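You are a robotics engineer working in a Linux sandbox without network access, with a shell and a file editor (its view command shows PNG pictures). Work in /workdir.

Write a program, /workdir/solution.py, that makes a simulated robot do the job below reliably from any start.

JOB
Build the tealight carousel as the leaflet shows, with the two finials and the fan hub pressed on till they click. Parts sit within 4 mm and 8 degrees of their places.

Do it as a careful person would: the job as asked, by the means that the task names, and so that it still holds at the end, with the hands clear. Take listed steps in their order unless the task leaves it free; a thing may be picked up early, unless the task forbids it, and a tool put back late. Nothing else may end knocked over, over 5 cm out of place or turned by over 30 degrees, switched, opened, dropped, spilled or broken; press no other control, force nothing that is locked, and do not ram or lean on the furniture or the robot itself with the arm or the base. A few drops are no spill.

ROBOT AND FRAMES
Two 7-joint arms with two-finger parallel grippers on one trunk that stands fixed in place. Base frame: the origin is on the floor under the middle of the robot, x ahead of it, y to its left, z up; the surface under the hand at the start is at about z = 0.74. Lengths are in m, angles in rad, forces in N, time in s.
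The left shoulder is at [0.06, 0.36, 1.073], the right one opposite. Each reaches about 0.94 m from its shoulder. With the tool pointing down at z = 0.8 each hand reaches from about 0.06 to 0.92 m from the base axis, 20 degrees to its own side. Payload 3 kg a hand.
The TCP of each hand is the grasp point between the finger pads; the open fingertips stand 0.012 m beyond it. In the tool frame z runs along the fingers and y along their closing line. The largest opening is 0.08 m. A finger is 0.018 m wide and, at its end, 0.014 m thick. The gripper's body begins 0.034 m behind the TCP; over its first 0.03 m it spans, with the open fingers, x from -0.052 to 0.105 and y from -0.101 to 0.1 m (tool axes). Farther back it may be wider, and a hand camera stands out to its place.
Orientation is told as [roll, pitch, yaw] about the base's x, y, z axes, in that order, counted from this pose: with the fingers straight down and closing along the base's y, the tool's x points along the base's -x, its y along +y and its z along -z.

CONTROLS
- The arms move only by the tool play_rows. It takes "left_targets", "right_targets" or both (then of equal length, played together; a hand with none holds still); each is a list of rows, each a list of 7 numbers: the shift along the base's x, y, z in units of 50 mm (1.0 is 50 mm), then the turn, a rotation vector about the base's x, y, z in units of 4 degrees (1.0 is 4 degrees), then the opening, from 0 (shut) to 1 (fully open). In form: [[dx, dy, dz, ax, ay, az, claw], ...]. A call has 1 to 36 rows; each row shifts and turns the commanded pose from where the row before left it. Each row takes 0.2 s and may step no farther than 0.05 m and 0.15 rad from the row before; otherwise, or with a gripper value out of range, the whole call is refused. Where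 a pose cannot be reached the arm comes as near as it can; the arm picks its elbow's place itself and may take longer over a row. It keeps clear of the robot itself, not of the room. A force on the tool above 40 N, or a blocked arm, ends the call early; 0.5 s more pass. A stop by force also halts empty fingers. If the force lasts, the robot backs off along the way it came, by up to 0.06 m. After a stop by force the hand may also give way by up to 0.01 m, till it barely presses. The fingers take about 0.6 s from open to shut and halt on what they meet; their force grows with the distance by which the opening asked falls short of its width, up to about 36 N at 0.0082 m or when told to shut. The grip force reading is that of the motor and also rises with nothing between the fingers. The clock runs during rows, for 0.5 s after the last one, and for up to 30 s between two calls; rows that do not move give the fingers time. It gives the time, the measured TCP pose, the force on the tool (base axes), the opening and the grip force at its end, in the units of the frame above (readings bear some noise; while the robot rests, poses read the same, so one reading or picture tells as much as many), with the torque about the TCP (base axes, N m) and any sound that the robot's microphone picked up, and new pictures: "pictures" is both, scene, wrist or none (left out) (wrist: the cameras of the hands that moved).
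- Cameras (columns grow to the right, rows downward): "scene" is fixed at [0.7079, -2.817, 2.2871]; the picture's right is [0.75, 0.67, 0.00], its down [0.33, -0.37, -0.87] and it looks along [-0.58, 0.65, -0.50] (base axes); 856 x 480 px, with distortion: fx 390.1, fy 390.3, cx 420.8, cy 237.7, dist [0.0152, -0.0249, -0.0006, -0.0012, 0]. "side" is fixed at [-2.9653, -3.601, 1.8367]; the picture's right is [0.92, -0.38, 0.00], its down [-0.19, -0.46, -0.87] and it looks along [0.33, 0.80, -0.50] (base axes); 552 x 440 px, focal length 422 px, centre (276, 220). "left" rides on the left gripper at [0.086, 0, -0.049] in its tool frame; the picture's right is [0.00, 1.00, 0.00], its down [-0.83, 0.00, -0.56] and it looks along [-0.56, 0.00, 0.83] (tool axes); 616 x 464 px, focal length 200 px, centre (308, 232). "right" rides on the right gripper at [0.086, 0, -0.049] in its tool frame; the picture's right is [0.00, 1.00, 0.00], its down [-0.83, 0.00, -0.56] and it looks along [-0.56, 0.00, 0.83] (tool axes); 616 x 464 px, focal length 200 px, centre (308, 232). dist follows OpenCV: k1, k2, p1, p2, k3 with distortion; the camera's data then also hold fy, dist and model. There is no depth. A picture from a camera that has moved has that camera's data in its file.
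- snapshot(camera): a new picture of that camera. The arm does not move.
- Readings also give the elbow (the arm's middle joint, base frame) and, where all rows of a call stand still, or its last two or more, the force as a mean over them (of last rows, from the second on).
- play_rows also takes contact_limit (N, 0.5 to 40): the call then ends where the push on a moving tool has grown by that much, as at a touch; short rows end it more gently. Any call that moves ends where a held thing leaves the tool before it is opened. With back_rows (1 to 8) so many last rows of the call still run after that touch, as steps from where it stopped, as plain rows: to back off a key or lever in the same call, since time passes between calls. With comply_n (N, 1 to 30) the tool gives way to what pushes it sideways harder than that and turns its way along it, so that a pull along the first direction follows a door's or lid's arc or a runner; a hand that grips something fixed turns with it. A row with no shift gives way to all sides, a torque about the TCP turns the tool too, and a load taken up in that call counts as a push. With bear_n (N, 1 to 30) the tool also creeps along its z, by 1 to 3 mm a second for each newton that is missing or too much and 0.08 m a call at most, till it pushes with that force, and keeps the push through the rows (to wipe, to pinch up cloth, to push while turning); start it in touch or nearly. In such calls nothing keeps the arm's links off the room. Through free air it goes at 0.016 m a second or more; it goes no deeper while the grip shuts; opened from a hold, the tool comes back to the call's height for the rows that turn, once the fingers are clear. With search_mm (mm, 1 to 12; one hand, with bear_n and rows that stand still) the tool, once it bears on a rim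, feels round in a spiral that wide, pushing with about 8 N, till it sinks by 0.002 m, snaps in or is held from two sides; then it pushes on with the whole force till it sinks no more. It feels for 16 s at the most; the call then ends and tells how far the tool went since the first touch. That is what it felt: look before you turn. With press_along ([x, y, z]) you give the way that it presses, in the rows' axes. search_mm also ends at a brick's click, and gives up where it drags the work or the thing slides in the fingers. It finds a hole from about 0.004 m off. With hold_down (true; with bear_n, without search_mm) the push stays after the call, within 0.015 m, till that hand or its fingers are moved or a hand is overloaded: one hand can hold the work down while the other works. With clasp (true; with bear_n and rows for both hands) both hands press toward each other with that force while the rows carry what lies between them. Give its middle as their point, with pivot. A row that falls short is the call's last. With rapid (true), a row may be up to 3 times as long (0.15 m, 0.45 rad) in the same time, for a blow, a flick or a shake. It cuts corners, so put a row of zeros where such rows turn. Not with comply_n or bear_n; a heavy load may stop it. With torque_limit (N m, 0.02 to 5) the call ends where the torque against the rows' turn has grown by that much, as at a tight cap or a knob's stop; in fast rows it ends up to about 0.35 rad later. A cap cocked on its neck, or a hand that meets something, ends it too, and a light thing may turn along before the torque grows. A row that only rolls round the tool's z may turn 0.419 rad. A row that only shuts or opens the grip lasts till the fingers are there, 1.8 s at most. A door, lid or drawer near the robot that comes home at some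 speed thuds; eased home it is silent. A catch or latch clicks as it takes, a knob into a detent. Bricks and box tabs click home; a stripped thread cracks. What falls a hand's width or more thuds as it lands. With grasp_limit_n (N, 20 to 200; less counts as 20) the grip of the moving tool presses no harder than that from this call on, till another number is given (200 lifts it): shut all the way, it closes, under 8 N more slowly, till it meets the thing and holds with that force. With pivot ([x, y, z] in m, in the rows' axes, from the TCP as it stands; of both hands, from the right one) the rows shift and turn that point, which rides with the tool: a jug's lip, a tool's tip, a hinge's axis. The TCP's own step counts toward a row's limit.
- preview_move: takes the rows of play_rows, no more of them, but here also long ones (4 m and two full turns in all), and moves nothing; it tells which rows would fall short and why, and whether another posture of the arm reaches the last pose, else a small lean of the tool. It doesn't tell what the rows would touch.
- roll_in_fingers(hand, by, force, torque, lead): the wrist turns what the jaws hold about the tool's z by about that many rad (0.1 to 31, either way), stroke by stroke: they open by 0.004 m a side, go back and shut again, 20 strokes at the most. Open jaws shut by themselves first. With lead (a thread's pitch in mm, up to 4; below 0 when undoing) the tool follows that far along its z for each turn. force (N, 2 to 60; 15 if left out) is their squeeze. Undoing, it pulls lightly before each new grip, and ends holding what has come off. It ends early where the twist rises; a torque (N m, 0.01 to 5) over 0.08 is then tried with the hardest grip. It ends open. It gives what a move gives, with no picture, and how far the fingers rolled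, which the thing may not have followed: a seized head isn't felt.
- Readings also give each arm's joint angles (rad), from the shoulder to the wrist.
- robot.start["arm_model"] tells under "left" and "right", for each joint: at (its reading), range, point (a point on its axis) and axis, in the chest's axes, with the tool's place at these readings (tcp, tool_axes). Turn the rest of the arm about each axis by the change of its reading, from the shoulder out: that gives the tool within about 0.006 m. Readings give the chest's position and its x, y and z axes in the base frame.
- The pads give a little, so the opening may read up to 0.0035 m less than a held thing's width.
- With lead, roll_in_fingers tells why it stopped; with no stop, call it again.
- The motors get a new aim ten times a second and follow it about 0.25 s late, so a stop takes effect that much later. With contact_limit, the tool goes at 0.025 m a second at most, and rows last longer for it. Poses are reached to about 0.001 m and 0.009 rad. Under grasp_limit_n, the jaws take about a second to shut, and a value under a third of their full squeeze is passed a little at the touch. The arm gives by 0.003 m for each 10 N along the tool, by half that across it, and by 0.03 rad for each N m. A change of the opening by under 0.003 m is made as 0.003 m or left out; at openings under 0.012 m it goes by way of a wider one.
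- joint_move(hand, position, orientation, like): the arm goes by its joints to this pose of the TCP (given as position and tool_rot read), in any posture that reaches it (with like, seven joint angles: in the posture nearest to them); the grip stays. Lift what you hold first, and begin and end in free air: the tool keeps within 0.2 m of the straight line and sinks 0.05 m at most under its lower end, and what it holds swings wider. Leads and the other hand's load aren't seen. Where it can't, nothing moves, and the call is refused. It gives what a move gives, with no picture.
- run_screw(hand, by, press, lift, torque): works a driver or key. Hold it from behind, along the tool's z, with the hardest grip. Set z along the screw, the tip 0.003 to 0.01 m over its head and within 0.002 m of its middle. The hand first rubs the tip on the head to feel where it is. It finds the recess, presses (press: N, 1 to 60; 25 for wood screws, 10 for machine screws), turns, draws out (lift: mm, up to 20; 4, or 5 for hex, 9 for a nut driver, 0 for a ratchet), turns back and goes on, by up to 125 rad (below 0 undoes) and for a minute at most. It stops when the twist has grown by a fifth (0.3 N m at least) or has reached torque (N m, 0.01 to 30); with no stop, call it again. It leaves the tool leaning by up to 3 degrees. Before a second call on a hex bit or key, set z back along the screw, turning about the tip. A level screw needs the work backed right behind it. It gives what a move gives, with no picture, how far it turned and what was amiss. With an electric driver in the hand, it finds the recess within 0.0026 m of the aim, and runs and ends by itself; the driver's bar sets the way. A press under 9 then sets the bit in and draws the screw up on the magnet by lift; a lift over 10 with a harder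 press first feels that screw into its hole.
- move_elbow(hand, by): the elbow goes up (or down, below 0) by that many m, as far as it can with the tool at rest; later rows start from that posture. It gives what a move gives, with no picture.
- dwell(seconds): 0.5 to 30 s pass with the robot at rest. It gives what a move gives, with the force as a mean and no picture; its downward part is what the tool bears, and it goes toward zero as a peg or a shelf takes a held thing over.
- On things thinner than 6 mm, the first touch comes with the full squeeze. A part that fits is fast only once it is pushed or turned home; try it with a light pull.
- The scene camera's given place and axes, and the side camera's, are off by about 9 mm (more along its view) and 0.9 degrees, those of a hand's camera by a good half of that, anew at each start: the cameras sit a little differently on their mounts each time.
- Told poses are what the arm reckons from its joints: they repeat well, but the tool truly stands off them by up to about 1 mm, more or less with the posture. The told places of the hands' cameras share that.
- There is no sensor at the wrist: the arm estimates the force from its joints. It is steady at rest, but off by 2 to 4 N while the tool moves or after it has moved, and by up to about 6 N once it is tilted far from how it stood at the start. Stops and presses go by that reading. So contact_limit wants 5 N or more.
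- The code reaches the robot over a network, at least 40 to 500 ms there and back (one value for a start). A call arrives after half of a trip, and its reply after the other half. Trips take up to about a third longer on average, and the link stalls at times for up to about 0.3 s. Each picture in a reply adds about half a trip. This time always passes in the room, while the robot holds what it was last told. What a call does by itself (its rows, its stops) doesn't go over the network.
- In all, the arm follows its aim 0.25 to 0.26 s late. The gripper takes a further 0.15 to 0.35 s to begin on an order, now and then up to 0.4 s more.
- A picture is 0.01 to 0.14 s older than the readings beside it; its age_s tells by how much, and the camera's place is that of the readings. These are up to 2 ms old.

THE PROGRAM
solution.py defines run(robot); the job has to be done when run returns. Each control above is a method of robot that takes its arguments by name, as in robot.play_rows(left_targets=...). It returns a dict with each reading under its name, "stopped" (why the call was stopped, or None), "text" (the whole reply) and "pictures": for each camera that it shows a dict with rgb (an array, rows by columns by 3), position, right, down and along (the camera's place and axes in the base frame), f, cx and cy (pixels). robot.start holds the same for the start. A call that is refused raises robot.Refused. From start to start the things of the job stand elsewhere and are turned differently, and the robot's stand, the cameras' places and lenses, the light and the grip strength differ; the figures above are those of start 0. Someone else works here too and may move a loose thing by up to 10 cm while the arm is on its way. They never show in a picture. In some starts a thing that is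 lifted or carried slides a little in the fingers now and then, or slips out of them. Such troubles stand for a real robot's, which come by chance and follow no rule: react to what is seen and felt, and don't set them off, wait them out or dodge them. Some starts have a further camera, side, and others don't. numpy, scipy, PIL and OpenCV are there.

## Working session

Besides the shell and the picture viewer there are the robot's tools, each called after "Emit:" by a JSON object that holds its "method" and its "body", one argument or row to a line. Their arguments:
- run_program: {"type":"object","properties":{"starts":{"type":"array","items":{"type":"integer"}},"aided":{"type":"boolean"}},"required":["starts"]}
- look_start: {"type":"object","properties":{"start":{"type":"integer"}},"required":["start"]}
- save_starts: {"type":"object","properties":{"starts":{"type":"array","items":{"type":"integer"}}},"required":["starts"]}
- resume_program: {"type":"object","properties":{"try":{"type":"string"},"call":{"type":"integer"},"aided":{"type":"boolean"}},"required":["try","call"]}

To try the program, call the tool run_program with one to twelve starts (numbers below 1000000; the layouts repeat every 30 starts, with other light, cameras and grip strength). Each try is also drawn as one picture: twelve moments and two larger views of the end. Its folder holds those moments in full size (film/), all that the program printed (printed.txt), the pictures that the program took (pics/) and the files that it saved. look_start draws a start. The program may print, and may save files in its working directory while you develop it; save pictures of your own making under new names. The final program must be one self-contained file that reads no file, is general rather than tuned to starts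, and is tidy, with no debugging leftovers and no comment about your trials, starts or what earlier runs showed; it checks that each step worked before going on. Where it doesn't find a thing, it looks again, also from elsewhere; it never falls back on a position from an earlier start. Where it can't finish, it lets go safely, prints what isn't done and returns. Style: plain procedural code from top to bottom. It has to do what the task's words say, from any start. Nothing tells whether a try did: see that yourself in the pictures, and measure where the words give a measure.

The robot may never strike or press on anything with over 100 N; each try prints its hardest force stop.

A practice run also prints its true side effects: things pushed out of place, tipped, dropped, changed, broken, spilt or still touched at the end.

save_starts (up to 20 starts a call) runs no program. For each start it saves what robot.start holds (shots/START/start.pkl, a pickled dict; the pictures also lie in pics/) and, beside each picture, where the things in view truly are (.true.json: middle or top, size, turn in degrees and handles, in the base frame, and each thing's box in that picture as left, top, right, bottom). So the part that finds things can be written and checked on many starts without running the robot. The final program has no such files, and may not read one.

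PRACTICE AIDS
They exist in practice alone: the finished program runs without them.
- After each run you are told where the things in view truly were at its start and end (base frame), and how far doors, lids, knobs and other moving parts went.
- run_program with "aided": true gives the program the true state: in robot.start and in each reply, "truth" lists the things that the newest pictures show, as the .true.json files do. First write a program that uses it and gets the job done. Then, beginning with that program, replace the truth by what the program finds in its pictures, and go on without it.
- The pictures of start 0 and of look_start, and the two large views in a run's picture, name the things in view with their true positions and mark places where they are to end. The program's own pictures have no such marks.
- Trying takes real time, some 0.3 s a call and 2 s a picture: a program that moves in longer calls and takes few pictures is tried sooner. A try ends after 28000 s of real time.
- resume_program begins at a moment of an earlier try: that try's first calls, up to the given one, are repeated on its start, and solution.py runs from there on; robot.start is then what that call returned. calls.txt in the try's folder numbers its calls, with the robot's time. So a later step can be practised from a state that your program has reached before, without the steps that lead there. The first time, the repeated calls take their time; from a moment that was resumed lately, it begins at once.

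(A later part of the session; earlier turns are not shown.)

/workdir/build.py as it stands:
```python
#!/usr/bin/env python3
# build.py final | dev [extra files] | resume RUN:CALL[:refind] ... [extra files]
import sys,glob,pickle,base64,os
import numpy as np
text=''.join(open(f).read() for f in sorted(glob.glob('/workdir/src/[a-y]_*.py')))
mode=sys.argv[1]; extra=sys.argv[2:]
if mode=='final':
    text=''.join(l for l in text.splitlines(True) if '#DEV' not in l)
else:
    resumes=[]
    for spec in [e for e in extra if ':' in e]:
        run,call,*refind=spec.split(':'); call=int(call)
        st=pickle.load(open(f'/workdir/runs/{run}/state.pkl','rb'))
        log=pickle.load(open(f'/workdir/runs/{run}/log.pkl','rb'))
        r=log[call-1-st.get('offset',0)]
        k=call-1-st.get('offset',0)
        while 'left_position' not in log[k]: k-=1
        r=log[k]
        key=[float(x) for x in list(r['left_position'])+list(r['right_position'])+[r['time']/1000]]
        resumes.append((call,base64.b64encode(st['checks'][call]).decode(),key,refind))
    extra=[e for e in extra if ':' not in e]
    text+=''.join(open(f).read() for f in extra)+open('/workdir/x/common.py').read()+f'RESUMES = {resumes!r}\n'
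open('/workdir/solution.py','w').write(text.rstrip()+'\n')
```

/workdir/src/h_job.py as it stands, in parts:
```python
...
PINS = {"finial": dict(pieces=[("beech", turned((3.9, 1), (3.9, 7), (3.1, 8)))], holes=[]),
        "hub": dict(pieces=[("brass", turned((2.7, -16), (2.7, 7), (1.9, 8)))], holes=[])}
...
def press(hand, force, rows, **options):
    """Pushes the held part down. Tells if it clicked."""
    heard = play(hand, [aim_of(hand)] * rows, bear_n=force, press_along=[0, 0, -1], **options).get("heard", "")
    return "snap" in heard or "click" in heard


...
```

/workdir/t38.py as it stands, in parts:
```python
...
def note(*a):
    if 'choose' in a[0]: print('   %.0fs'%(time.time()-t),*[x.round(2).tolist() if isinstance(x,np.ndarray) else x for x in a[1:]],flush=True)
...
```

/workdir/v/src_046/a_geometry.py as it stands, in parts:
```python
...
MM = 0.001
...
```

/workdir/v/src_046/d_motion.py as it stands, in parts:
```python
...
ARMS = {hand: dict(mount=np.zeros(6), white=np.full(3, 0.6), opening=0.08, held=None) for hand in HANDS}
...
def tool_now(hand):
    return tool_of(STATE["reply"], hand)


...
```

```bash
cd /workdir && n=$(grep -n "inserted hub" runs/025_start124/notes.txt | cut -d: -f1 | head -1); sed -n "$((n-45)),$((n+25))p" runs/025_start124/notes.txt | cut -c1-190 | grep -v cand; cat runs/025_start124/printed.txt | tail -5; grep -h "inserted hub" runs/02[05]_*/notes.txt runs/03[89]*/notes.txt | awk '{print $5}' | tr '\n' ' '
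```

```text
   spin 0.21 4.0
   spin 0.23 -17.0
   spin 0.25 -15.0
   spin 0.21 -14.0
   spin 0.38 -8.0
   spin 0.16 7.0
   spin 0.32 11.0
   spin 0.24 -10.0
   spin 0.31 -3.0
   spin 0.33 22.0
   spin 0.28 2.0
inspect hub 0.47 [-0.4, -0.6, 0.0, -0.7, -0.3, -0.1]
pin 0.9 [0.1068, 0.1608, 0.0]
  #665 p r 6  t=1197.0 [0.6468, -0.02, 0.9244] [-0.6, 0.4, 75.0] F [0.0, -1.1, 1.0] w 0.0577 44.8    
  #666 p r 2  t=1198.1 [0.6469, -0.0201, 0.9244] [-0.6, 0.5, 75.0] F [0.1, -0.8, 1.1] w 0.0577 44.7    PIC147
   spin 0.18 5.0
   spin 0.24 9.0
   spin 0.18 5.0
   spin 0.22 19.0
   spin 0.18 5.0
   spin 0.21 8.0
   spin 0.22 7.0
   spin 0.22 6.0
   spin 0.22 12.0
   spin 0.2 7.0
   spin 0.24 8.0
   spin 0.22 9.0
   spin 0.24 8.0
   spin 0.2 -9.0
   spin 0.28 9.0
   spin 0.27 -9.0
   spin 0.26 -16.0
   spin 0.19 5.0
   spin 0.16 12.0
   spin 0.25 -11.0
   spin 0.27 7.0
   spin 0.23 -22.0
   spin 0.29 17.0
   spin 0.33 -13.0
   spin 0.26 15.0
inspect hub 0.46 [0.1, 0.1, -0.1, -0.2, 0.2, -0.2]
pin 0.89 [0.1316, 0.0406, 0.0]
  #667 p r 2  t=1200.7 [0.6466, -0.02, 0.9201] [-1.0, -0.1, 75.0] F [0.0, -2.4, -0.2] w 0.0577 44.7    
over [-0.1, 0.1, 10.6, 0.2, -0.2, 0.1]
  #668 p r 18 {'bear_n': 10, 'press_along': [0, 0, -1]} t=1205.0 [0.6474, -0.0196, 0.9084] [-1.1, 0.0, 75.1] F [-0.6, -1.3, 9.5] w 0.0577 45.5    
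inserted hub [0.6695, 0.4906, -1.1016]
  #669 p r 12 {'bear_n': 15, 'press_along': [0, 0, -1]} t=1208.1 [0.6477, -0.0192, 0.9085] [-1.2, -0.1, 75.1] F [-0.9, 0.0, 15.5] w 0.0577 45.2    
  #670 p r 12 {'bear_n': 20, 'press_along': [0, 0, -1]} t=1211.2 [0.649, -0.0183, 0.9083] [-1.4, -0.2, 75.1] F [-0.4, -1.5, 21.2] w 0.0577 44.8    
  #671 p r 12 {'bear_n': 25, 'press_along': [0, 0, -1]} t=1214.2 [0.6494, -0.0178, 0.9083] [-1.5, -0.3, 75.1] F [-0.6, -1.1, 24.5] w 0.0577 45.5    
  #672 p r 12 {'bear_n': 30, 'press_along': [0, 0, -1]} t=1217.3 [0.6504, -0.0181, 0.908] [-1.7, -0.4, 75.1] F [-0.5, -2.7, 29.1] w 0.0577 44.9    
  refused play_rows 34 is not a number from 1 to 30
  #674 p r 23  t=1223.2 [0.4944, -0.3837, 0.7961] [0.2, 0.8, 74.8] F [0.5, -1.4, -0.6] w 0.0577 45.4    
  #676 p r 23  t=1228.8 [0.6465, -0.02, 0.9539] [-0.4, 0.6, 75.1] F [0.1, -1.7, -1.0] w 0.0577 45.0    
  #677 p r 2  t=1229.8 [0.6465, -0.0202, 0.9539] [-0.4, 0.6, 75.1] F [0.2, -1.8, -0.9] w 0.0577 45.3    PIC148
   spin 0.18 -14.0
   spin 0.23 6.0
   spin 0.18 -14.0
   spin 0.23 9.0
   spin 0.19 -15.0
   spin 0.23 8.0
   spin 0.24 10.0
   spin 0.24 7.0
   spin 0.22 13.0
   spin 0.23 7.0
   spin 0.25 5.0
   spin 0.22 15.0
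   spin 0.27 5.0
   spin 0.17 11.0
   spin 0.24 5.0
   spin 0.22 -15.0
   spin 0.35 2.0
dropped hub at call 592 [0.631 0.001 0.95 ] 0.0
setback hub at call 595 
setback hub at call 632 shunt
The robot refused a move: 34 is not a number from 1 to 30
Not done: hub, vane
1.0513] -0.0332] 0.2671] 0.0683] 0.2568] 0.9171] 0.4112] 0.8492] 0.7798] 1.2229] -1.1016] -0.3344] -0.3454] 0.9238] 0.2515] 0.6042] 1.0477] -0.0565] 0.0828] 0.7104] -0.4767] 0.7195] 0.9556] 1.3857] -0.6083] 0.2711] 
```

```bash
cd /workdir && cat > x/noclick.py <<'E'


ONLY = ["tealight", "turntable", "tree", "pillar", "beam", "finial", "hub"]
SKIPPED = set()
plain_insert = insert
def insert(hand, goal):
    thing = ARMS[hand]["held"]
    if thing["kind"] in PINS and thing["kind"] not in SKIPPED:
        SKIPPED.add(thing["kind"])
        thing["clicked"] = press(hand, 6, 18)
        note("SAY soft press", thing["kind"], thing["clicked"], (tool_now(hand)[:3, 3] - goal[:3, 3]) / MM)
        return True
    return plain_insert(hand, goal)
E
./build.py dev x/noclick.py
```

```text
(no output)
```

Emit:
{"method": "run_program", "body": {
  "starts": [182,183,184]
}}

```text
start 182: the program ran to its end; ended at 1344 s after 689 calls; force stops 0; side effects: none; picture: runs/052_start182/film.png
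truly, at the start (base frame, m): carousel base middle [0.514, 0.026, 0.75], turned -90.0 degrees; carousel turntable middle [0.57, -0.315, 0.817], turned -90.0 degrees; green wooden tree middle [0.453, -0.25, 0.778], turned -90.0 degrees; green wooden tree middle [0.503, -0.423, 0.768], turned -179.0 degrees; green wooden tree middle [0.42, -0.429, 0.768], turned -170.0 degrees; turned pillar middle [0.6, -0.157, 0.808], turned -90.0 degrees; turned pillar middle [0.6, -0.213, 0.808], turned -90.0 degrees; cross beam middle [0.488, 0.233, 0.772], turned 0.0 degrees; fan vane middle [0.368, 0.329, 0.775], turned 90.0 degrees; fan vane middle [0.416, 0.329, 0.775], turned 90.0 degrees; fan vane middle [0.464, 0.329, 0.775], turned 90.0 degrees; fan vane middle [0.512, 0.329, 0.775], turned 90.0 degrees; fan vane middle [0.56, 0.329, 0.775], turned 90.0 degrees; fan vane middle [0.608, 0.329, 0.775], turned 90.0 degrees; cream tealight middle [0.345, 0.217, 0.766], turned -169.0 degrees; cream tealight middle [0.453, 0.172, 0.766], turned -90.0 degrees
truly, at the end (base frame, m): carousel base middle [0.506, 0.022, 0.75], turned -98.0 degrees; carousel turntable middle [0.504, 0.025, 0.819], turned -89.0 degrees; green wooden tree middle [0.526, -0.105, 0.751], turned 53.0 degrees; green wooden tree middle [0.52, 0.051, 0.793], turned -114.0 degrees; green wooden tree middle [0.322, 0.117, 0.751], turned -41.0 degrees; turned pillar middle [0.541, -0.064, 0.769], turned 101.0 degrees; turned pillar middle [0.517, 0.101, 0.81], turned -37.0 degrees; cross beam middle [0.586, 0.026, 0.778], turned -83.0 degrees; fan vane middle [0.368, 0.329, 0.775], turned 90.0 degrees; fan vane middle [0.416, 0.329, 0.775], turned 90.0 degrees; fan vane middle [0.464, 0.329, 0.775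], turned 90.0 degrees; fan vane middle [0.512, 0.329, 0.775], turned 90.0 degrees; fan vane middle [0.56, 0.329, 0.775], turned 90.0 degrees; fan vane middle [0.608, 0.329, 0.775], turned 90.0 degrees; cream tealight middle [0.555, -0.032, 0.761], turned -172.0 degrees; cream tealight middle [0.569, 0.061, 0.761], turned -97.0 degrees
Not done: finial, hub, vane

start 183: the program ran to its end; ended at 2768 s after 1513 calls; force stops 0; side effects: none; picture: runs/052_start183/film.png
truly, at the start (base frame, m): carousel base middle [0.623, -0.007, 0.75], turned -88.0 degrees; carousel turntable middle [0.681, -0.32, 0.817], turned -91.0 degrees; green wooden tree middle [0.565, -0.253, 0.778], turned -91.0 degrees; green wooden tree middle [0.542, -0.405, 0.768], turned -138.0 degrees; green wooden tree middle [0.618, -0.429, 0.768], turned -25.0 degrees; turned pillar middle [0.714, -0.163, 0.808], turned -91.0 degrees; turned pillar middle [0.713, -0.219, 0.808], turned -91.0 degrees; cross beam middle [0.588, 0.233, 0.772], turned 0.0 degrees; fan vane middle [0.468, 0.329, 0.775], turned 90.0 degrees; fan vane middle [0.516, 0.329, 0.775], turned 90.0 degrees; fan vane middle [0.564, 0.329, 0.775], turned 90.0 degrees; fan vane middle [0.612, 0.329, 0.775], turned 90.0 degrees; fan vane middle [0.66, 0.329, 0.775], turned 90.0 degrees; fan vane middle [0.708, 0.329, 0.775], turned 90.0 degrees; cream tealight middle [0.44, 0.16, 0.766], turned 93.0 degrees; cream tealight middle [0.447, 0.231, 0.766], turned 49.0 degrees
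truly, at the end (base frame, m): carousel base middle [0.623, -0.008, 0.75], turned -88.0 degrees; carousel turntable middle [0.624, -0.005, 0.819], turned -68.0 degrees; green wooden tree middle [0.69, -0.019, 0.771], turned -20.0 degrees; green wooden tree middle [0.608, -0.1, 0.771], turned -68.0 degrees; green wooden tree middle [0.628, 0.025, 0.793], turned 41.0 degrees; turned pillar middle [0.66, -0.118, 0.771], turned -26.0 degrees; turned pillar middle [0.621, 0.072, 0.81], turned -84.0 degrees; cross beam middle [0.56, -0.101, 0.775], turned -37.0 degrees; fan vane middle [0.468, 0.329, 0.775], turned 90.0 degrees; fan vane middle [0.516, 0.329, 0.775], turned 90.0 degrees; fan vane middle [0.564, 0.329, 0.775], turned 90.0 degrees; fan vane middle [0.612, 0.329, 0.775], turned 90.0 degrees; fan vane middle [0.66, 0.329, 0.775], turned 90.0 degrees; fan vane middle [0.708, 0.329, 0.775], turned 90.0 degrees; cream tealight middle [0.568, -0.058, 0.761], turned 80.0 degrees; cream tealight middle [0.679, 0.042, 0.761], turned 35.0 degrees
Not done: finial, hub, vane

start 184: the program ran to its end; ended at 7459 s after 3407 calls; force stops 0; side effects: none; picture: runs/052_start184/film.png
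truly, at the start (base frame, m): carousel base middle [0.648, -0.02, 0.75], turned -87.0 degrees; carousel turntable middle [0.679, -0.366, 0.817], turned -91.0 degrees; green wooden tree middle [0.563, -0.3, 0.778], turned -91.0 degrees; green wooden tree middle [0.562, -0.353, 0.778], turned -91.0 degrees; green wooden tree middle [0.562, -0.406, 0.778], turned -91.0 degrees; turned pillar middle [0.711, -0.208, 0.808], turned -91.0 degrees; turned pillar middle [0.71, -0.264, 0.808], turned -91.0 degrees; cross beam middle [0.588, 0.195, 0.772], turned 1.0 degrees; fan vane middle [0.465, 0.288, 0.775], turned 92.0 degrees; fan vane middle [0.514, 0.289, 0.775], turned 92.0 degrees; fan vane middle [0.561, 0.29, 0.775], turned 92.0 degrees; fan vane middle [0.609, 0.291, 0.775], turned 91.0 degrees; fan vane middle [0.657, 0.293, 0.775], turned 91.0 degrees; fan vane middle [0.705, 0.294, 0.775], turned 91.0 degrees; cream tealight middle [0.42, 0.147, 0.759], turned 90.0 degrees; cream tealight middle [0.555, 0.133, 0.766], turned -89.0 degrees
truly, at the end (base frame, m): carousel base middle [0.648, -0.021, 0.75], turned -87.0 degrees; carousel turntable middle [0.651, -0.018, 0.819], turned -66.0 degrees; green wooden tree middle [0.719, -0.032, 0.771], turned -49.0 degrees; green wooden tree middle [0.653, 0.012, 0.793], turned 24.0 degrees; green wooden tree middle [0.602, -0.063, 0.78], turned -157.0 degrees; turned pillar middle [0.583, -0.119, 0.757], turned -110.0 degrees; turned pillar middle [0.645, 0.059, 0.81], turned -82.0 degrees; cross beam middle [0.566, -0.027, 0.777], turned -112.0 degrees; fan vane middle [0.466, 0.288, 0.775], turned 91.0 degrees; fan vane middle [0.514, 0.289, 0.775], turned 91.0 degrees; fan vane middle [0.562, 0.29,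 0.775], turned 91.0 degrees; fan vane middle [0.609, 0.291, 0.775], turned 91.0 degrees; fan vane middle [0.657, 0.293, 0.775], turned 91.0 degrees; fan vane middle [0.705, 0.294, 0.775], turned 91.0 degrees; cream tealight middle [0.708, -0.065, 0.761], turned 34.0 degrees; cream tealight middle [0.589, 0.024, 0.761], turned -86.0 degrees
Not done: finial, hub, vane
```

```bash
cd /workdir; n=$(grep -n "soft press" runs/052_start182/notes.txt | cut -d: -f1 | head -1); sed -n "$((n-3)),$((n+110))p" runs/052_start182/notes.txt | grep -v "cand\|shown\|PIC" | cut -c1-190 | head -60
```

```text
  #398 p r 2  t=658.1 [0.5106, -0.0492, 0.8924] [0.0, 7.8, 83.6] F [-1.2, 0.0, -0.2] w 0.0149 38.3    
over [0.7, -0.6, 11.5, 0.1, -0.2, -0.1]
  #399 p r 18 {'bear_n': 6, 'press_along': [0, 0, -1]} t=662.3 [0.5109, -0.0482, 0.8832] [0.0, 7.7, 83.6] F [-0.7, 0.4, 6.8] w 0.0149 37.9    
SAY soft press finial False [0.9718, 0.3613, 2.2966]
  #400 p r 2  t=664.0 [0.5109, -0.0482, 0.8833] [0.1, 7.8, 83.6] F [-0.2, 0.7, 0.1] w 0.0268 0.0    
  #401 p r 6  t=665.8 [0.5102, -0.0491, 0.9157] [0.1, 7.8, 83.6] F [-0.3, 1.0, 1.1] w 0.0268 0.1    
SAY setback finial at call 401 
  #403 p r 23  t=671.4 [0.4967, -0.0296, 0.9156] [-0.1, 0.3, -55.6] F [-0.8, 0.9, 0.6] w 0.0796 0.1    
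  #406 p r 16  t=676.6 [0.4908, -0.0633, 0.9163] [0.1, -0.2, 34.7] F [-0.9, 1.0, 0.3] w 0.0796 0.2    
  #409 p r 16  t=681.7 [0.5228, -0.0698, 0.916] [-0.1, -0.1, 124.5] F [-0.3, -0.1, 0.3] w 0.0796 0.1    
  #412 p r 16  t=686.9 [0.5292, -0.036, 0.9262] [0.0, 0.0, -145.2] F [-0.3, 0.6, -0.6] w 0.0796 0.2    
searched [0.5098, -0.0499, 0.8769] 4 {'hub': 1, 'finial': 2, 'tree': 3, 'turntable': 1, 'pillar': 2, 'beam': 1, 'vane': 6, 'tealight': 4}
CHECKPOINT 413 finial real 324
choose finial roll 0 1.28 left [0.383, -0.184, 0.773, -105.0, 0.0, 0.0] [0.51, -0.05, 0.882, -81.289, 0.0, 0.0] tilt 0
  #415 p r 36  t=696.4 [0.3288, -0.5494, 1.0499] [0.2, 0.1, -0.2] F [-0.1, 0.6, -0.7] w 0.0796 0.1    
  #416 p r 1  t=697.2 [0.3308, -0.5497, 1.0502] [-0.3, 0.3, -0.1] F [-0.6, -0.2, 0.1] w 0.0796 0.0    
  #417 m r 0 {'hand': 'right', 'by': 0.2} t=698.9 [0.3307, -0.5498, 1.05] [-0.3, 0.2, -0.1] F [-0.9, 0.6, 1.0] w 0.0796 0.0  {'right hand out of reach, approached as far as the arm can': 'ro
  #421 p l 36  t=707.7 [0.3852, -0.2567, 0.8722] [0.1, 0.2, -105.0] F [-0.1, 1.5, 1.5] w 0.0273 0.0    
  #422 p l 2  t=708.7 [0.3849, -0.2563, 0.8334] [0.1, 0.2, -105.1] F [-0.5, 2.4, 1.4] w 0.0273 0.1    
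  #425 p l 8  t=712.2 [0.3826, -0.1843, 0.8129] [0.1, 0.2, -105.1] F [1.1, 0.8, 2.3] w 0.0273 0.0    
locate finial 2 0.84 [0.3, -0.1, -0.4, 0.0, 0.0, -0.0] [0.3834, -0.1841, 0.7576] tilt 0.0
  #428 p l 5  t=715.1 [0.384, -0.1842, 0.8029] [0.1, 0.2, -105.1] F [0.5, 1.1, 2.3] w 0.0273 0.1    
  #429 p l 7 {'contact_limit': 7} t=717.1 [0.3838, -0.1839, 0.7726] [-0.4, -0.3, -105.1] F [0.3, 1.5, 1.5] w 0.0273 0.0    
  #430 p l 2  t=718.4 [0.3839, -0.1839, 0.7725] [-0.4, -0.3, -105.1] F [0.7, 1.4, 1.3] w 0.0145 37.8    
  #431 p l 5  t=720.0 [0.3841, -0.184, 0.7889] [-0.4, -0.3, -105.1] F [-0.3, 3.2, -0.4] w 0.0145 38.3    
  #433 p l 16  t=724.0 [0.5556, -0.0831, 0.9246] [0.0, 0.0, -81.2] F [-0.7, 1.6, 1.2] w 0.0145 37.7    
  #436 p l 6  t=727.1 [0.5101, -0.0491, 0.9196] [0.0, 0.0, -81.2] F [0.9, 1.6, 2.7] w 0.0145 37.2    
inspect finial 0.92 [-0.1, 0.4, -0.3, -0.1, -0.5, -0.0]
pin 0.0 [0.0, 0.0, 0.0]
locate beam 2 0.86 [0.9, 0.9, 1.1, 0.0, 0.0, -0.0] [0.5194, 0.0307, 0.8557] tilt 0.0
  #439 p l 6  t=730.3 [0.5099, -0.05, 0.8995] [-0.1, 0.5, -81.2] F [0.4, 1.8, 10.1] w 0.0145 38.2  {'heard': 'snap'}  
inspect finial 0.76 [-0.7, -0.2, -0.0, 0.1, -2.8, 0.0]
pin 0.0 [0.0, 0.0, 0.0]
locate beam 3 0.85 [0.9, 0.9, 1.2, 0.0, 0.0, -0.0] [0.5194, 0.0307, 0.8557] tilt 0.0
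  #441 p l 2  t=732.5 [0.5107, -0.0508, 0.8986] [0.6, 3.0, -81.1] F [-0.3, 2.2, 23.7] w 0.0145 37.9    
over [1.2, -1.3, 17.3, -0.2, -0.6, 0.1]
  #442 p l 18 {'bear_n': 10, 'press_along': [0, 0, -1]} t=736.7 [0.5095, -0.0501, 0.8987] [0.4, 3.3, -81.1] F [0.8, 1.8, 9.9] w 0.0145 38.4    
inserted finial [0.0467, -0.5881, 17.4225]
  #443 p l 10 {'bear_n': 10, 'press_along': [0, 0, -1], 'search_mm': 3} t=753.5 [0.5119, -0.0498, 0.8987] [0.2, 3.2, -82.3] F [-1.0, 2.8, 8.1] w 0.0145 37.6  {'the left tool went since the f
felt [2.4467, -0.2881, 17.4225]
  #444 p l 6  t=755.4 [0.5108, -0.0495, 0.9182] [0.1, 3.3, -81.3] F [1.2, 3.1, -0.5] w 0.0145 38.5    
  #446 p l 22  t=760.7 [0.5384, 0.0153, 0.9264] [0.0, 0.2, 144.5] F [-0.5, 0.8, 0.6] w 0.0145 38.7    
  #449 p l 16  t=766.0 [0.5322, 0.049, 0.9256] [0.1, -0.1, -125.8] F [0.9, 1.1, 1.8] w 0.0145 38.3    
  #452 p l 16  t=771.3 [0.4986, 0.0443, 0.9262] [-0.2, 0.0, -35.9] F [0.3, 1.6, 1.2] w 0.0145 38.1    
  #455 p l 16  t=776.5 [0.5046, 0.0104, 0.9262] [0.1, 0.0, 53.9] F [-0.3, 3.0, 1.5] w 0.0145 38.2    
  #458 p l 22  t=782.9 [0.5553, -0.0845, 0.9217] [0.0, 3.1, -80.9] F [-1.1, 2.5, 2.5] w 0.0145 37.9    
  #461 p l 6  t=786.0 [0.5087, -0.0495, 0.9192] [0.2, 3.6, -81.4] F [0.3, 1.4, 2.0] w 0.0145 37.7    
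inspect finial 0.84 [0.6, 0.2, -0.5, -0.0, 2.1, -0.0]
pin 0.0 [0.0, 0.0, 0.0]
  #464 p l 6  t=789.1 [0.5102, -0.05, 0.8989] [0.2, 1.0, -81.4] F [-1.2, 1.5, 11.0] w 0.0145 37.8    
inspect finial 0.71 [-0.4, -0.2, -0.0, 0.1, -1.7, 0.0]
pin 0.0 [0.0, 0.0, 0.0]
  #466 p l 2  t=791.3 [0.5107, -0.0505, 0.8987] [0.2, 2.5, -81.1] F [-1.8, 1.7, 24.3] w 0.0145 37.9    
over [1.3, -0.9, 17.9, -0.4, -0.1, 0.2]
  #467 p l 18 {'bear_n': 10, 'press_along': [0, 0, -1]} t=795.5 [0.5097, -0.05, 0.8989] [0.0, 2.9, -81.0] F [-0.7, 1.0, 10.2] w 0.0145 37.7    
inserted finial [0.2563, -0.4493, 18.1405]
  #468 p l 10 {'bear_n': 10, 'press_along': [0, 0, -1], 'search_mm': 3} t=812.4 [0.5121, -0.05, 0.8985] [-0.2, 2.9, -82.0] F [-0.6, 1.5, 10.3] w 0.0145 37.8  {'the left tool went since the f
felt [2.6563, -0.4493, 17.7405]
  #469 p l 6  t=814.2 [0.5116, -0.0497, 0.9185] [0.0, 3.2, -81.1] F [0.1, 1.5, 0.5] w 0.0145 37.6    
  #471 p l 22  t=819.5 [0.5386, 0.0153, 0.9252] [-0.1, 0.2, 144.6] F [-0.5, 0.4, 1.2] w 0.0145 38.2    
```

View /workdir/runs/052_start182/film.png

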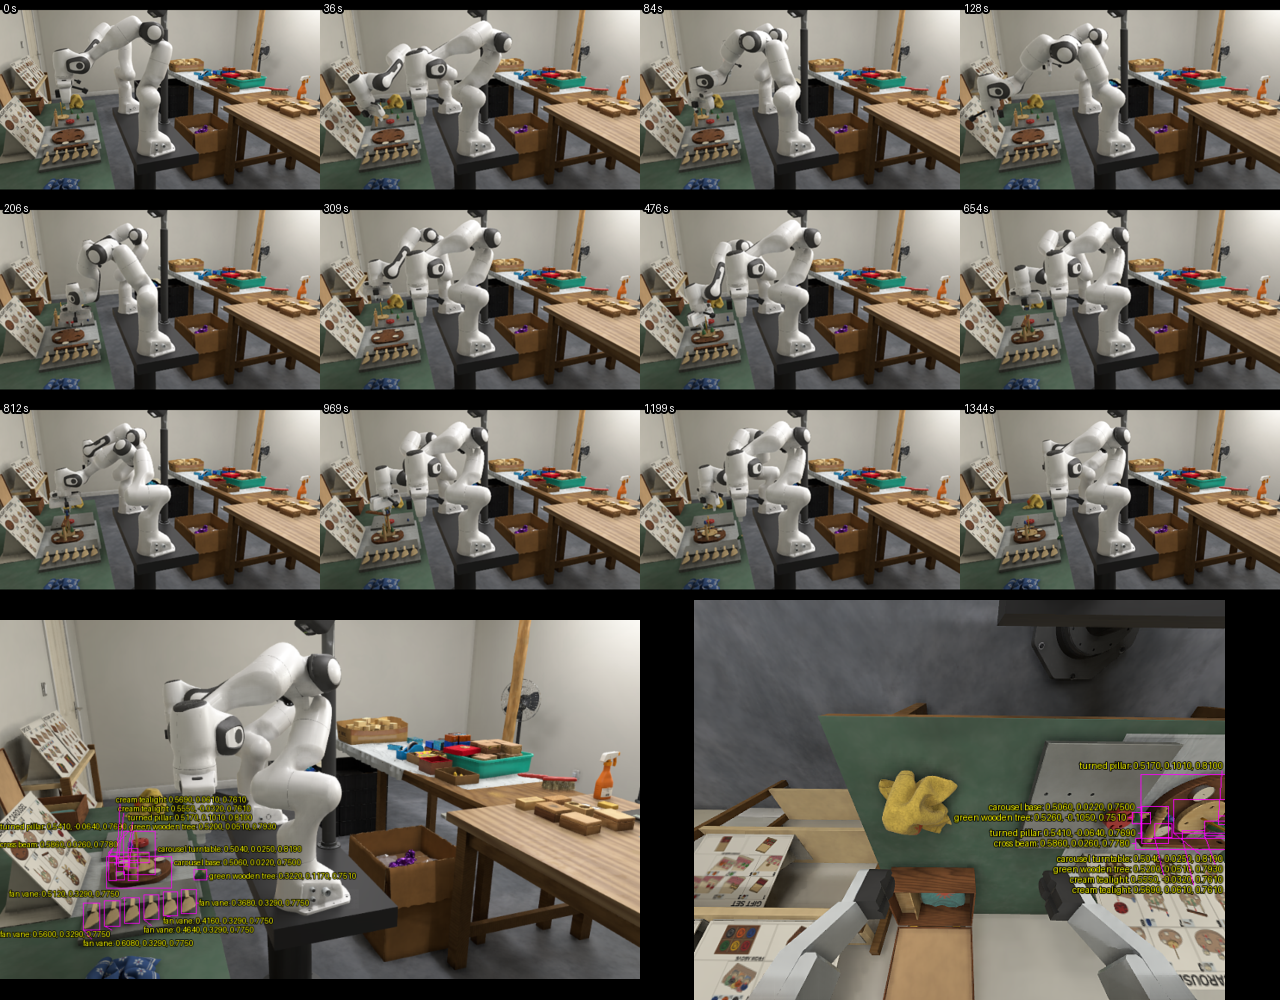

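```bash
cd /workdir
diff v/src_040/h_job.py src/h_job.py; cat src/f_survey.py
```

```text
80,82c80,83
<     """Lowers the held part into its place and presses it home. Tells if it got there."""
<     kind = ARMS[hand]["held"]["kind"]
<     deep_enough = goal[2, 3] + (0.0045 if kind in PINS else 0.0025)
---
>     """Lowers the held part into its place, presses it home and notes if it clicked. Tells if it went in."""
>     thing = ARMS[hand]["held"]
>     kind = thing["kind"]
>     deep_enough = goal[2, 3] + (0.0055 if kind in PINS else 0.0025)
90,91c91,92
<     if kind in PINS and not (clicked or any(press(hand, force, 12) for force in (15, 20, 25, 30, 30))):
<         print("No click was heard from the", kind)
---
>     if kind in PINS:
>         thing["clicked"] = clicked or any(press(hand, force, 12) for force in (15, 20, 25, 30, 30))
130c131
<         if place is None:
---
>         if place is None or lean_of(place @ inv(thing["hold"])) > MOST_LEAN:
160a162,169
> def is_home(hand, thing):
>     """Whether a part that the hand has just fitted has clicked or, if it has no click, is seen in its place."""
>     if thing["kind"] in PINS:
>         return thing["clicked"]
>     return thing["host"]["kind"] == STEPS[thing["kind"]][0] and (
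>         in_place(thing, [view_here(hand)]) or in_place(thing, look_round(middle_of(thing))))
> 
> 
173,174c182
<             return (thing["kind"] in PINS or in_place(thing, [view_here(hand)])
<                     or in_place(thing, look_round(middle_of(thing))))
---
>             return is_home(hand, thing)
193c201
<         choice = choose(thing, free_places(kind) + spare_places(thing), 0)
---
>         choice = choose(thing, alike(kind, thing["pose"]), free_places(kind) + spare_places(thing, [tilt(pose)]), 0)
235,240c243,253
<     """The part to take next and the plan for it: to its place if possible, else to where it can be taken anew."""
<     loose = sorted((thing for thing in known(kind) if not thing["host"]), key=lambda thing: tilt(thing["pose"]) // 10)
<     for roll, direct, thing in product(ROLLS, (True, False), loose):
<         choice = plan(thing, free_places(kind) if direct else spare_places(thing), roll)
<         if choice:
<             return thing, choice
---
>     """The part to take next and the plan for it: to its place if possible, else to where it can be taken anew.
> 
>     Tealights that stand go before those on their rims and make room for them; of other parts a fallen one goes first.
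>     """
>     loose = sorted((thing for thing in known(kind) if not thing["host"]),
>                    key=lambda thing: tilt(thing["pose"]) // 10, reverse=kind != "tealight")
>     for roll, thing in product(ROLLS, loose):
>         for targets in destinations(thing):
>             choice = plan(thing, targets, roll)
>             if choice:
>                 return thing, choice
# ---------------------------------------------------------------- finding the kit

# How many there are of each part and how high its middle stands over the table in the tray (mm).
KIT = {"hub": (1, 33), "finial": (2, 25), "tree": (3, 38), "turntable": (1, 27), "pillar": (2, 75), "beam": (1, 30),
       "vane": (6, 36), "tealight": (4, 25)}
PALE_WOOD = {"turntable", "pillar", "vane"}
# The support above which a sighting leaves no doubt.
SURE = 0.68
# Views for calibrating: yaw from the arm's bearing, lean, roll, and the camera's distance and height from the base.
BASE_VIEWS = [(0, 0, 0, 0.10, 0.27), (-80, 0, 0, 0.06, 0.20), (0, 0, 20, 0.06, 0.20), (80, 0, 0, 0.06, 0.20),
              (0, 25, 0, 0.14, 0.16), (0, -20, 0, 0.0, 0.22)]
# Views of each side of the table: the camera's place from the base's middle, yaw and lean.
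SIDE_VIEWS = {
    "left": [((-0.30, 0.20, 0.15), 0, -20), ((-0.08, 0.04, 0.18), 70, 0), ((-0.03, 0.22, 0.20), 0, 0),
             ((0.06, 0.40, 0.20), -90, 0), ((0.23, 0.22, 0.21), -165, 0)],
    "right": [((-0.18, -0.25, 0.22), 0, 0), ((-0.05, -0.52, 0.22), 60, 0), ((0.0, -0.28, 0.24), -45, 0)],
}


def white_of(pixels):
    """The colour of the lighter half of the grey among these pixels."""
    grey = pixels[np.ptp(np.log(pixels + 0.02), axis=1) < 0.25]
    return np.median(grey[grey.sum(axis=1) >= np.median(grey.sum(axis=1))], axis=0)


def balance(hand, views, points):
    """Sets the hand's white from the grey that its views show at these points."""
    pixels = [project(view, points) for view in views]
    ARMS[hand]["white"] = white_of(np.vstack(
        [sample(view["rgb"], each)[sample(view["free"], each) > 0.99] for view, each in zip(views, pixels)]))
    for view in views:
        view.update(white=np.float32(ARMS[hand]["white"]), maps={})


def find_base():
    """Finds the base and the leaflet roughly, at first from where the hands stand."""
    table = lattice([0.58, 0, STATE["table"]], [0.26, 0.4, 0], 0.01)
    for attempt in range(3):
        views = []
        for hand, side in zip(HANDS, (1, -1)):
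            if attempt:
                move(hand, frame([0.25 + 0.15 * attempt, side * 0.2, 1.1], -side * 15) @ FINGERS_DOWN)
            views.append(view_here(hand))
            balance(hand, views[-1:], table)
        base, score = find_flat(views, "base", table + 0.02 * UP, [-90])
        behind = lattice(base[:3, 3] + [0.18, 0, -0.02], [0.09, 0.16, 0], 0.01)
        leaflet, shown = find_flat(views, "leaflet", behind, range(-9, 10, 3))
        if score > 0.35 and shown > 0.15:
            STATE["things"] += [dict(kind="base", pose=base, host=None), dict(kind="leaflet", pose=leaflet, host=None)]
            return True
    return False


def calibrate(hand):
    """Finds the hand camera's white and its true place on the hand by looking at the base. Gives the views."""
    base = known("base")[0]
    views = []
    for extra in (0.0, 0.03):
        bearing = heading(base["pose"][:3, 3] - SHOULDERS[hand])
        for turn, lean, roll, back, height in BASE_VIEWS:
            place = base["pose"][:3, 3] - (back + extra) * toward(bearing + turn) + (height + extra) * UP
            place[2] = max(place[2], STATE["table"] + 0.235) if turn or roll else place[2]
            views += look_from(hand, camera_at(place, bearing + turn, lean, roll))
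        if len(views) < 4:
            continue
        balance(hand, views, apply(base["pose"], ring(120, -20)))
        start = find_flat(views[:1], "base", lattice(base["pose"][:3, 3], [0.12, 0.12, 0], 0.008), [-90])[0]
        ARMS[hand]["mount"], pose, good = solve_mount(views, start)
        if good > 0.7:
            base["pose"], STATE["table"] = pose, pose[2, 3] - 0.02
            return [aim_view(view, ARMS[hand]["mount"]) for view in views]
    return []


def missing(kind):
    return len(known(kind)) < KIT[kind][0]


def likely_places(views, part, places, turns):
    """Those of the places that show most of the part's colour, and how well it shows there in each of the turns."""
    colour, inside = probes(part)
    if "spot" in part and len(turns) > 1:
        shown = np.max([colour_score([view], colour, places[:, None] + part["spot"]) for view in views], axis=0)
    else:
        shown = colour_score(views, colour, places[:, None])
    places = places[np.argsort(-shown)[:np.clip(np.sum(shown > 0.2), 1, 12000 if len(turns) < 5 else 3000)]]
    scores = np.vstack([pose_scores(views, part, some[:, None], turns)
                        for some in np.array_split(places, len(places) * len(turns) // 8000 + 1)])
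    if "spot" in part:
        heights = (part["pieces"][0][1] - inside.mean(axis=0)) @ turns[:, 2].T
        scores *= resting(places[:, 2:] + heights.min(axis=0))
    return places, scores


def sightings(views, kind, part, places, tumbled):
    """Yields poses at which the views may show a part that is missing, each with its support, the likeliest first."""
    fakes = {"leaflet", kind} | (PALE_WOOD if kind in PALE_WOOD else set())
    backdrop = fakes | {"base"} if kind == "beam" else fakes
    turns, inside = attitudes(part, tumbled), probes(part)[1]
    middle = frame(inside.mean(axis=0))
    sway = 15 if tumbled and "lies" not in part else 3 if tumbled or part["period"] >= 180 else 0
    play = [4, 4, 4, sway, sway, 12 if sway else 0]
    ends = [middle @ frame(roll=roll) @ inv(middle) for roll in ((0, 180) if tumbled and "spot" not in part else [0])]
    places, scores = likely_places(without(views, backdrop), part, places, turns)
    fits = 0
    while missing(kind) and scores.max() > 0.3 and fits < 14:
        place, turn = np.unravel_index(np.argmax(scores), scores.shape)
        scores[norm(places - places[place], axis=1) < 0.01] = 0
        pose, score = climb(without(views, backdrop), part, places[place], turns[turn], play)
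        promising = score > (0.45 if kind == "tealight" and tilt(pose) < 30 else 0.35)
        fits += 1 if promising else 0.2
        if promising:
            pose, good = max((best_fit(without(views, fakes), bare(part) if tumbled else part,
                                       along_axis(part, pose @ end), play) for end in ends), key=itemgetter(1))
            note("  cand", kind, tumbled, ((pose @ middle)[:3, 3] - known("base")[0]["pose"][:3, 3]) / MM, round(tilt(pose)), "score %.2f good %.2f low %.1f" % (score, good, (apply(pose, solid_of(kind)["points"])[:, 2].min() - STATE["table"]) / MM), plausible(kind, pose))  #DEV
            yield pose, good
            scores[cdist(places, apply(pose, inside)).min(axis=1) < (0.014 if good > SURE else 0)] = 0


def admit(kind, pose):
    """Notes a part that has been sighted, if one is missing and it can lie there."""
    if missing(kind) and plausible(kind, pose):
        place = None if kind in PINS else place_of(kind, pose, 0.003)
        STATE["things"].append(dict(kind=kind, pose=pose, host=place and place["host"]))


def seek(views, kind, centre, reach):
    """Looks in the views for those of a kind that are missing, upright at first, and notes the ones that it finds.

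    It takes a doubtful sighting only if no better one turns up.
    """
    doubtful = []
    passes = [(PARTS[kind], False), (PARTS[kind], True)] + [(UNDERSIDE, True)] * (kind == "tealight")
    for part, tumbled in passes:
        places = lattice([*centre[:2], STATE["table"] + (25 if tumbled else KIT[kind][1]) * MM], [*reach, 0.02], 0.004)
        if any(thing["host"] for thing in known("turntable")):
            aloft = lattice(raised(known("base")[0]["pose"], 0.1)[:3, 3], [0.11, 0.11, 0.07], 0.005)
            places = np.vstack([places, aloft[(np.abs(aloft - centre)[:, :2] < reach).all(axis=1)]])
        for pose, good in sightings(views, kind, part, places, tumbled) if views and missing(kind) else ():
            if good > part.get("sure", SURE):
                admit(kind, pose)
            elif good > 0.5:
                doubtful.append((pose, good - 0.05 * tumbled))
    for pose, _ in sorted(doubtful, key=itemgetter(1), reverse=True):
        admit(kind, pose)


def find_leaflet(views):
    behind = lattice(known("base")[0]["pose"][:3, 3] + [0.18, 0, -0.02], [0.09, 0.16, 0], 0.01)
    rough = find_flat(views, "leaflet", behind, range(-9, 10, 3))[0]
    known("leaflet")[0]["pose"] = fit(views, PARTS["leaflet"], rough, [8, 8, 0, 0, 0, 3])[0]


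def find_support(thing, views, least):
    """Finds the base or a tray within a hand's width of where it is thought to be."""
    part, pose = as_seen(thing), thing["pose"]
    views = without(unhidden(views, thing), ["leaflet"])
    yaws = heading(pose[:, 0]) + np.arange(-15, 16, 3)
    rough = find_flat(views, thing["kind"], lattice(pose[:3, 3], [0.12, 0.12, 0], 0.01), yaws)[0]
    if thing["kind"] == "base":
        rough[:3, :3] = pose[:3, :3]
        rough = fit(views, dict(part, holes=[]), rough, [8, 8, 0, 0, 0, 0], (14, 7, 3))[0]
        rough = spin_onto_holes(views, part, rough) if len(part["holes"]) > 2 else rough
        pose, good = fit(views, part, rough, [2, 2, 0, 0, 0, 2])
    else:
        pose, good = max((fit(views, part, shifted(rough, by), [8, 8, 0, 0, 0, 3], (14, 7, 3, 2))
                          for by in lattice([0, 0, 0], [0.02, 0.02, 0], 0.02)), key=itemgetter(1))
    note("support", thing["kind"], round(good, 2), step_between(thing["pose"], pose) / [MM, MM, MM, 1, 1, 1])  #DEV
    if good > least:
        carry_along(thing, pose)


def survey(hand, views):
    """Finds the tray on the hand's side and the parts on and round it."""
    middle, side = known("base")[0]["pose"][:3, 3], 1 if hand == "left" else -1
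    for place, yaw, lean in SIDE_VIEWS[hand]:
        views = views + look_from(hand, camera_at(middle + place, yaw, lean))
    for kind in KIT:
        if (kind in ("beam", "vane", "tealight")) == (hand == "left"):
            seek(views, kind, middle + [0, side * 0.3, 0], [0.3, 0.28])
    tray = dict(kind="rack" if hand == "left" else "tray", pose=frame(middle + [-0.03, side * 0.28, -0.002]), host=None)
    find_support(tray, views, 0.25)
    STATE["things"].append(tray)
    note("survey", hand, len(views), {kind: len(known(kind)) for kind in KIT})  #DEV
    record("survey", tray, views, tray["pose"], 0)  #DEV


def look_round(centre):
    """Views of a place from several sides, by the nearer hand unless the other one holds a part."""
    hand = min(HANDS, key=lambda each: (not ARMS[each]["held"], norm(centre - SHOULDERS[each])))
    if not ARMS[hand]["held"]:
        ARMS[hand]["opening"] = 0.08
    bearing = heading(centre - SHOULDERS[hand]) + WRIST_MIDDLE[hand]
    place = np.r_[centre[:2], STATE["table"] + 0.225]
    views = [view for yaw in bearing + np.array([-135, -45, 45, 135])
             for view in look_from(hand, camera_at(place - 0.11 * toward(yaw), yaw))]
    for thing in known("base") + known("tray") + known("rack"):
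        if views and norm((thing["pose"][:3, 3] - centre)[:2]) < 0.15 and not in_place(thing, views):
            find_support(thing, views, 0.5)
    return views


def search(centre, kinds):
    """Looks round a place, and then ever farther from it, till no part of these kinds is missing."""
    sweep = lattice(known("base")[0]["pose"][:3, 3] + [-0.03, 0, 0], [0.11, 0.44, 0], 0.22)
    for place in [centre, *sweep[np.argsort(norm(sweep - centre, axis=1))]]:
        views = look_round(place)
        for kind in KIT:
            seek(views, kind, place, [0.18, 0.18])
        note("searched", place, len(views), {kind: len(known(kind)) for kind in KIT})  #DEV
        record("search", known("base")[0], views, known("base")[0]["pose"], 0)  #DEV
        if not any(map(missing, kinds)):
            break


def take_stock():
    """Finds the base, calibrates both cameras on it and finds the parts. Tells if the work can begin."""
    if not find_base():
        return False
    seen = []
    for hand in ("right", "left"):
        views = calibrate(hand)
        if not views:
            return False
        seen += views
        find_leaflet(seen)
        survey(hand, views)
    if any(map(missing, KIT)):
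        search(known("base")[0]["pose"][:3, 3], KIT)
    return True
```

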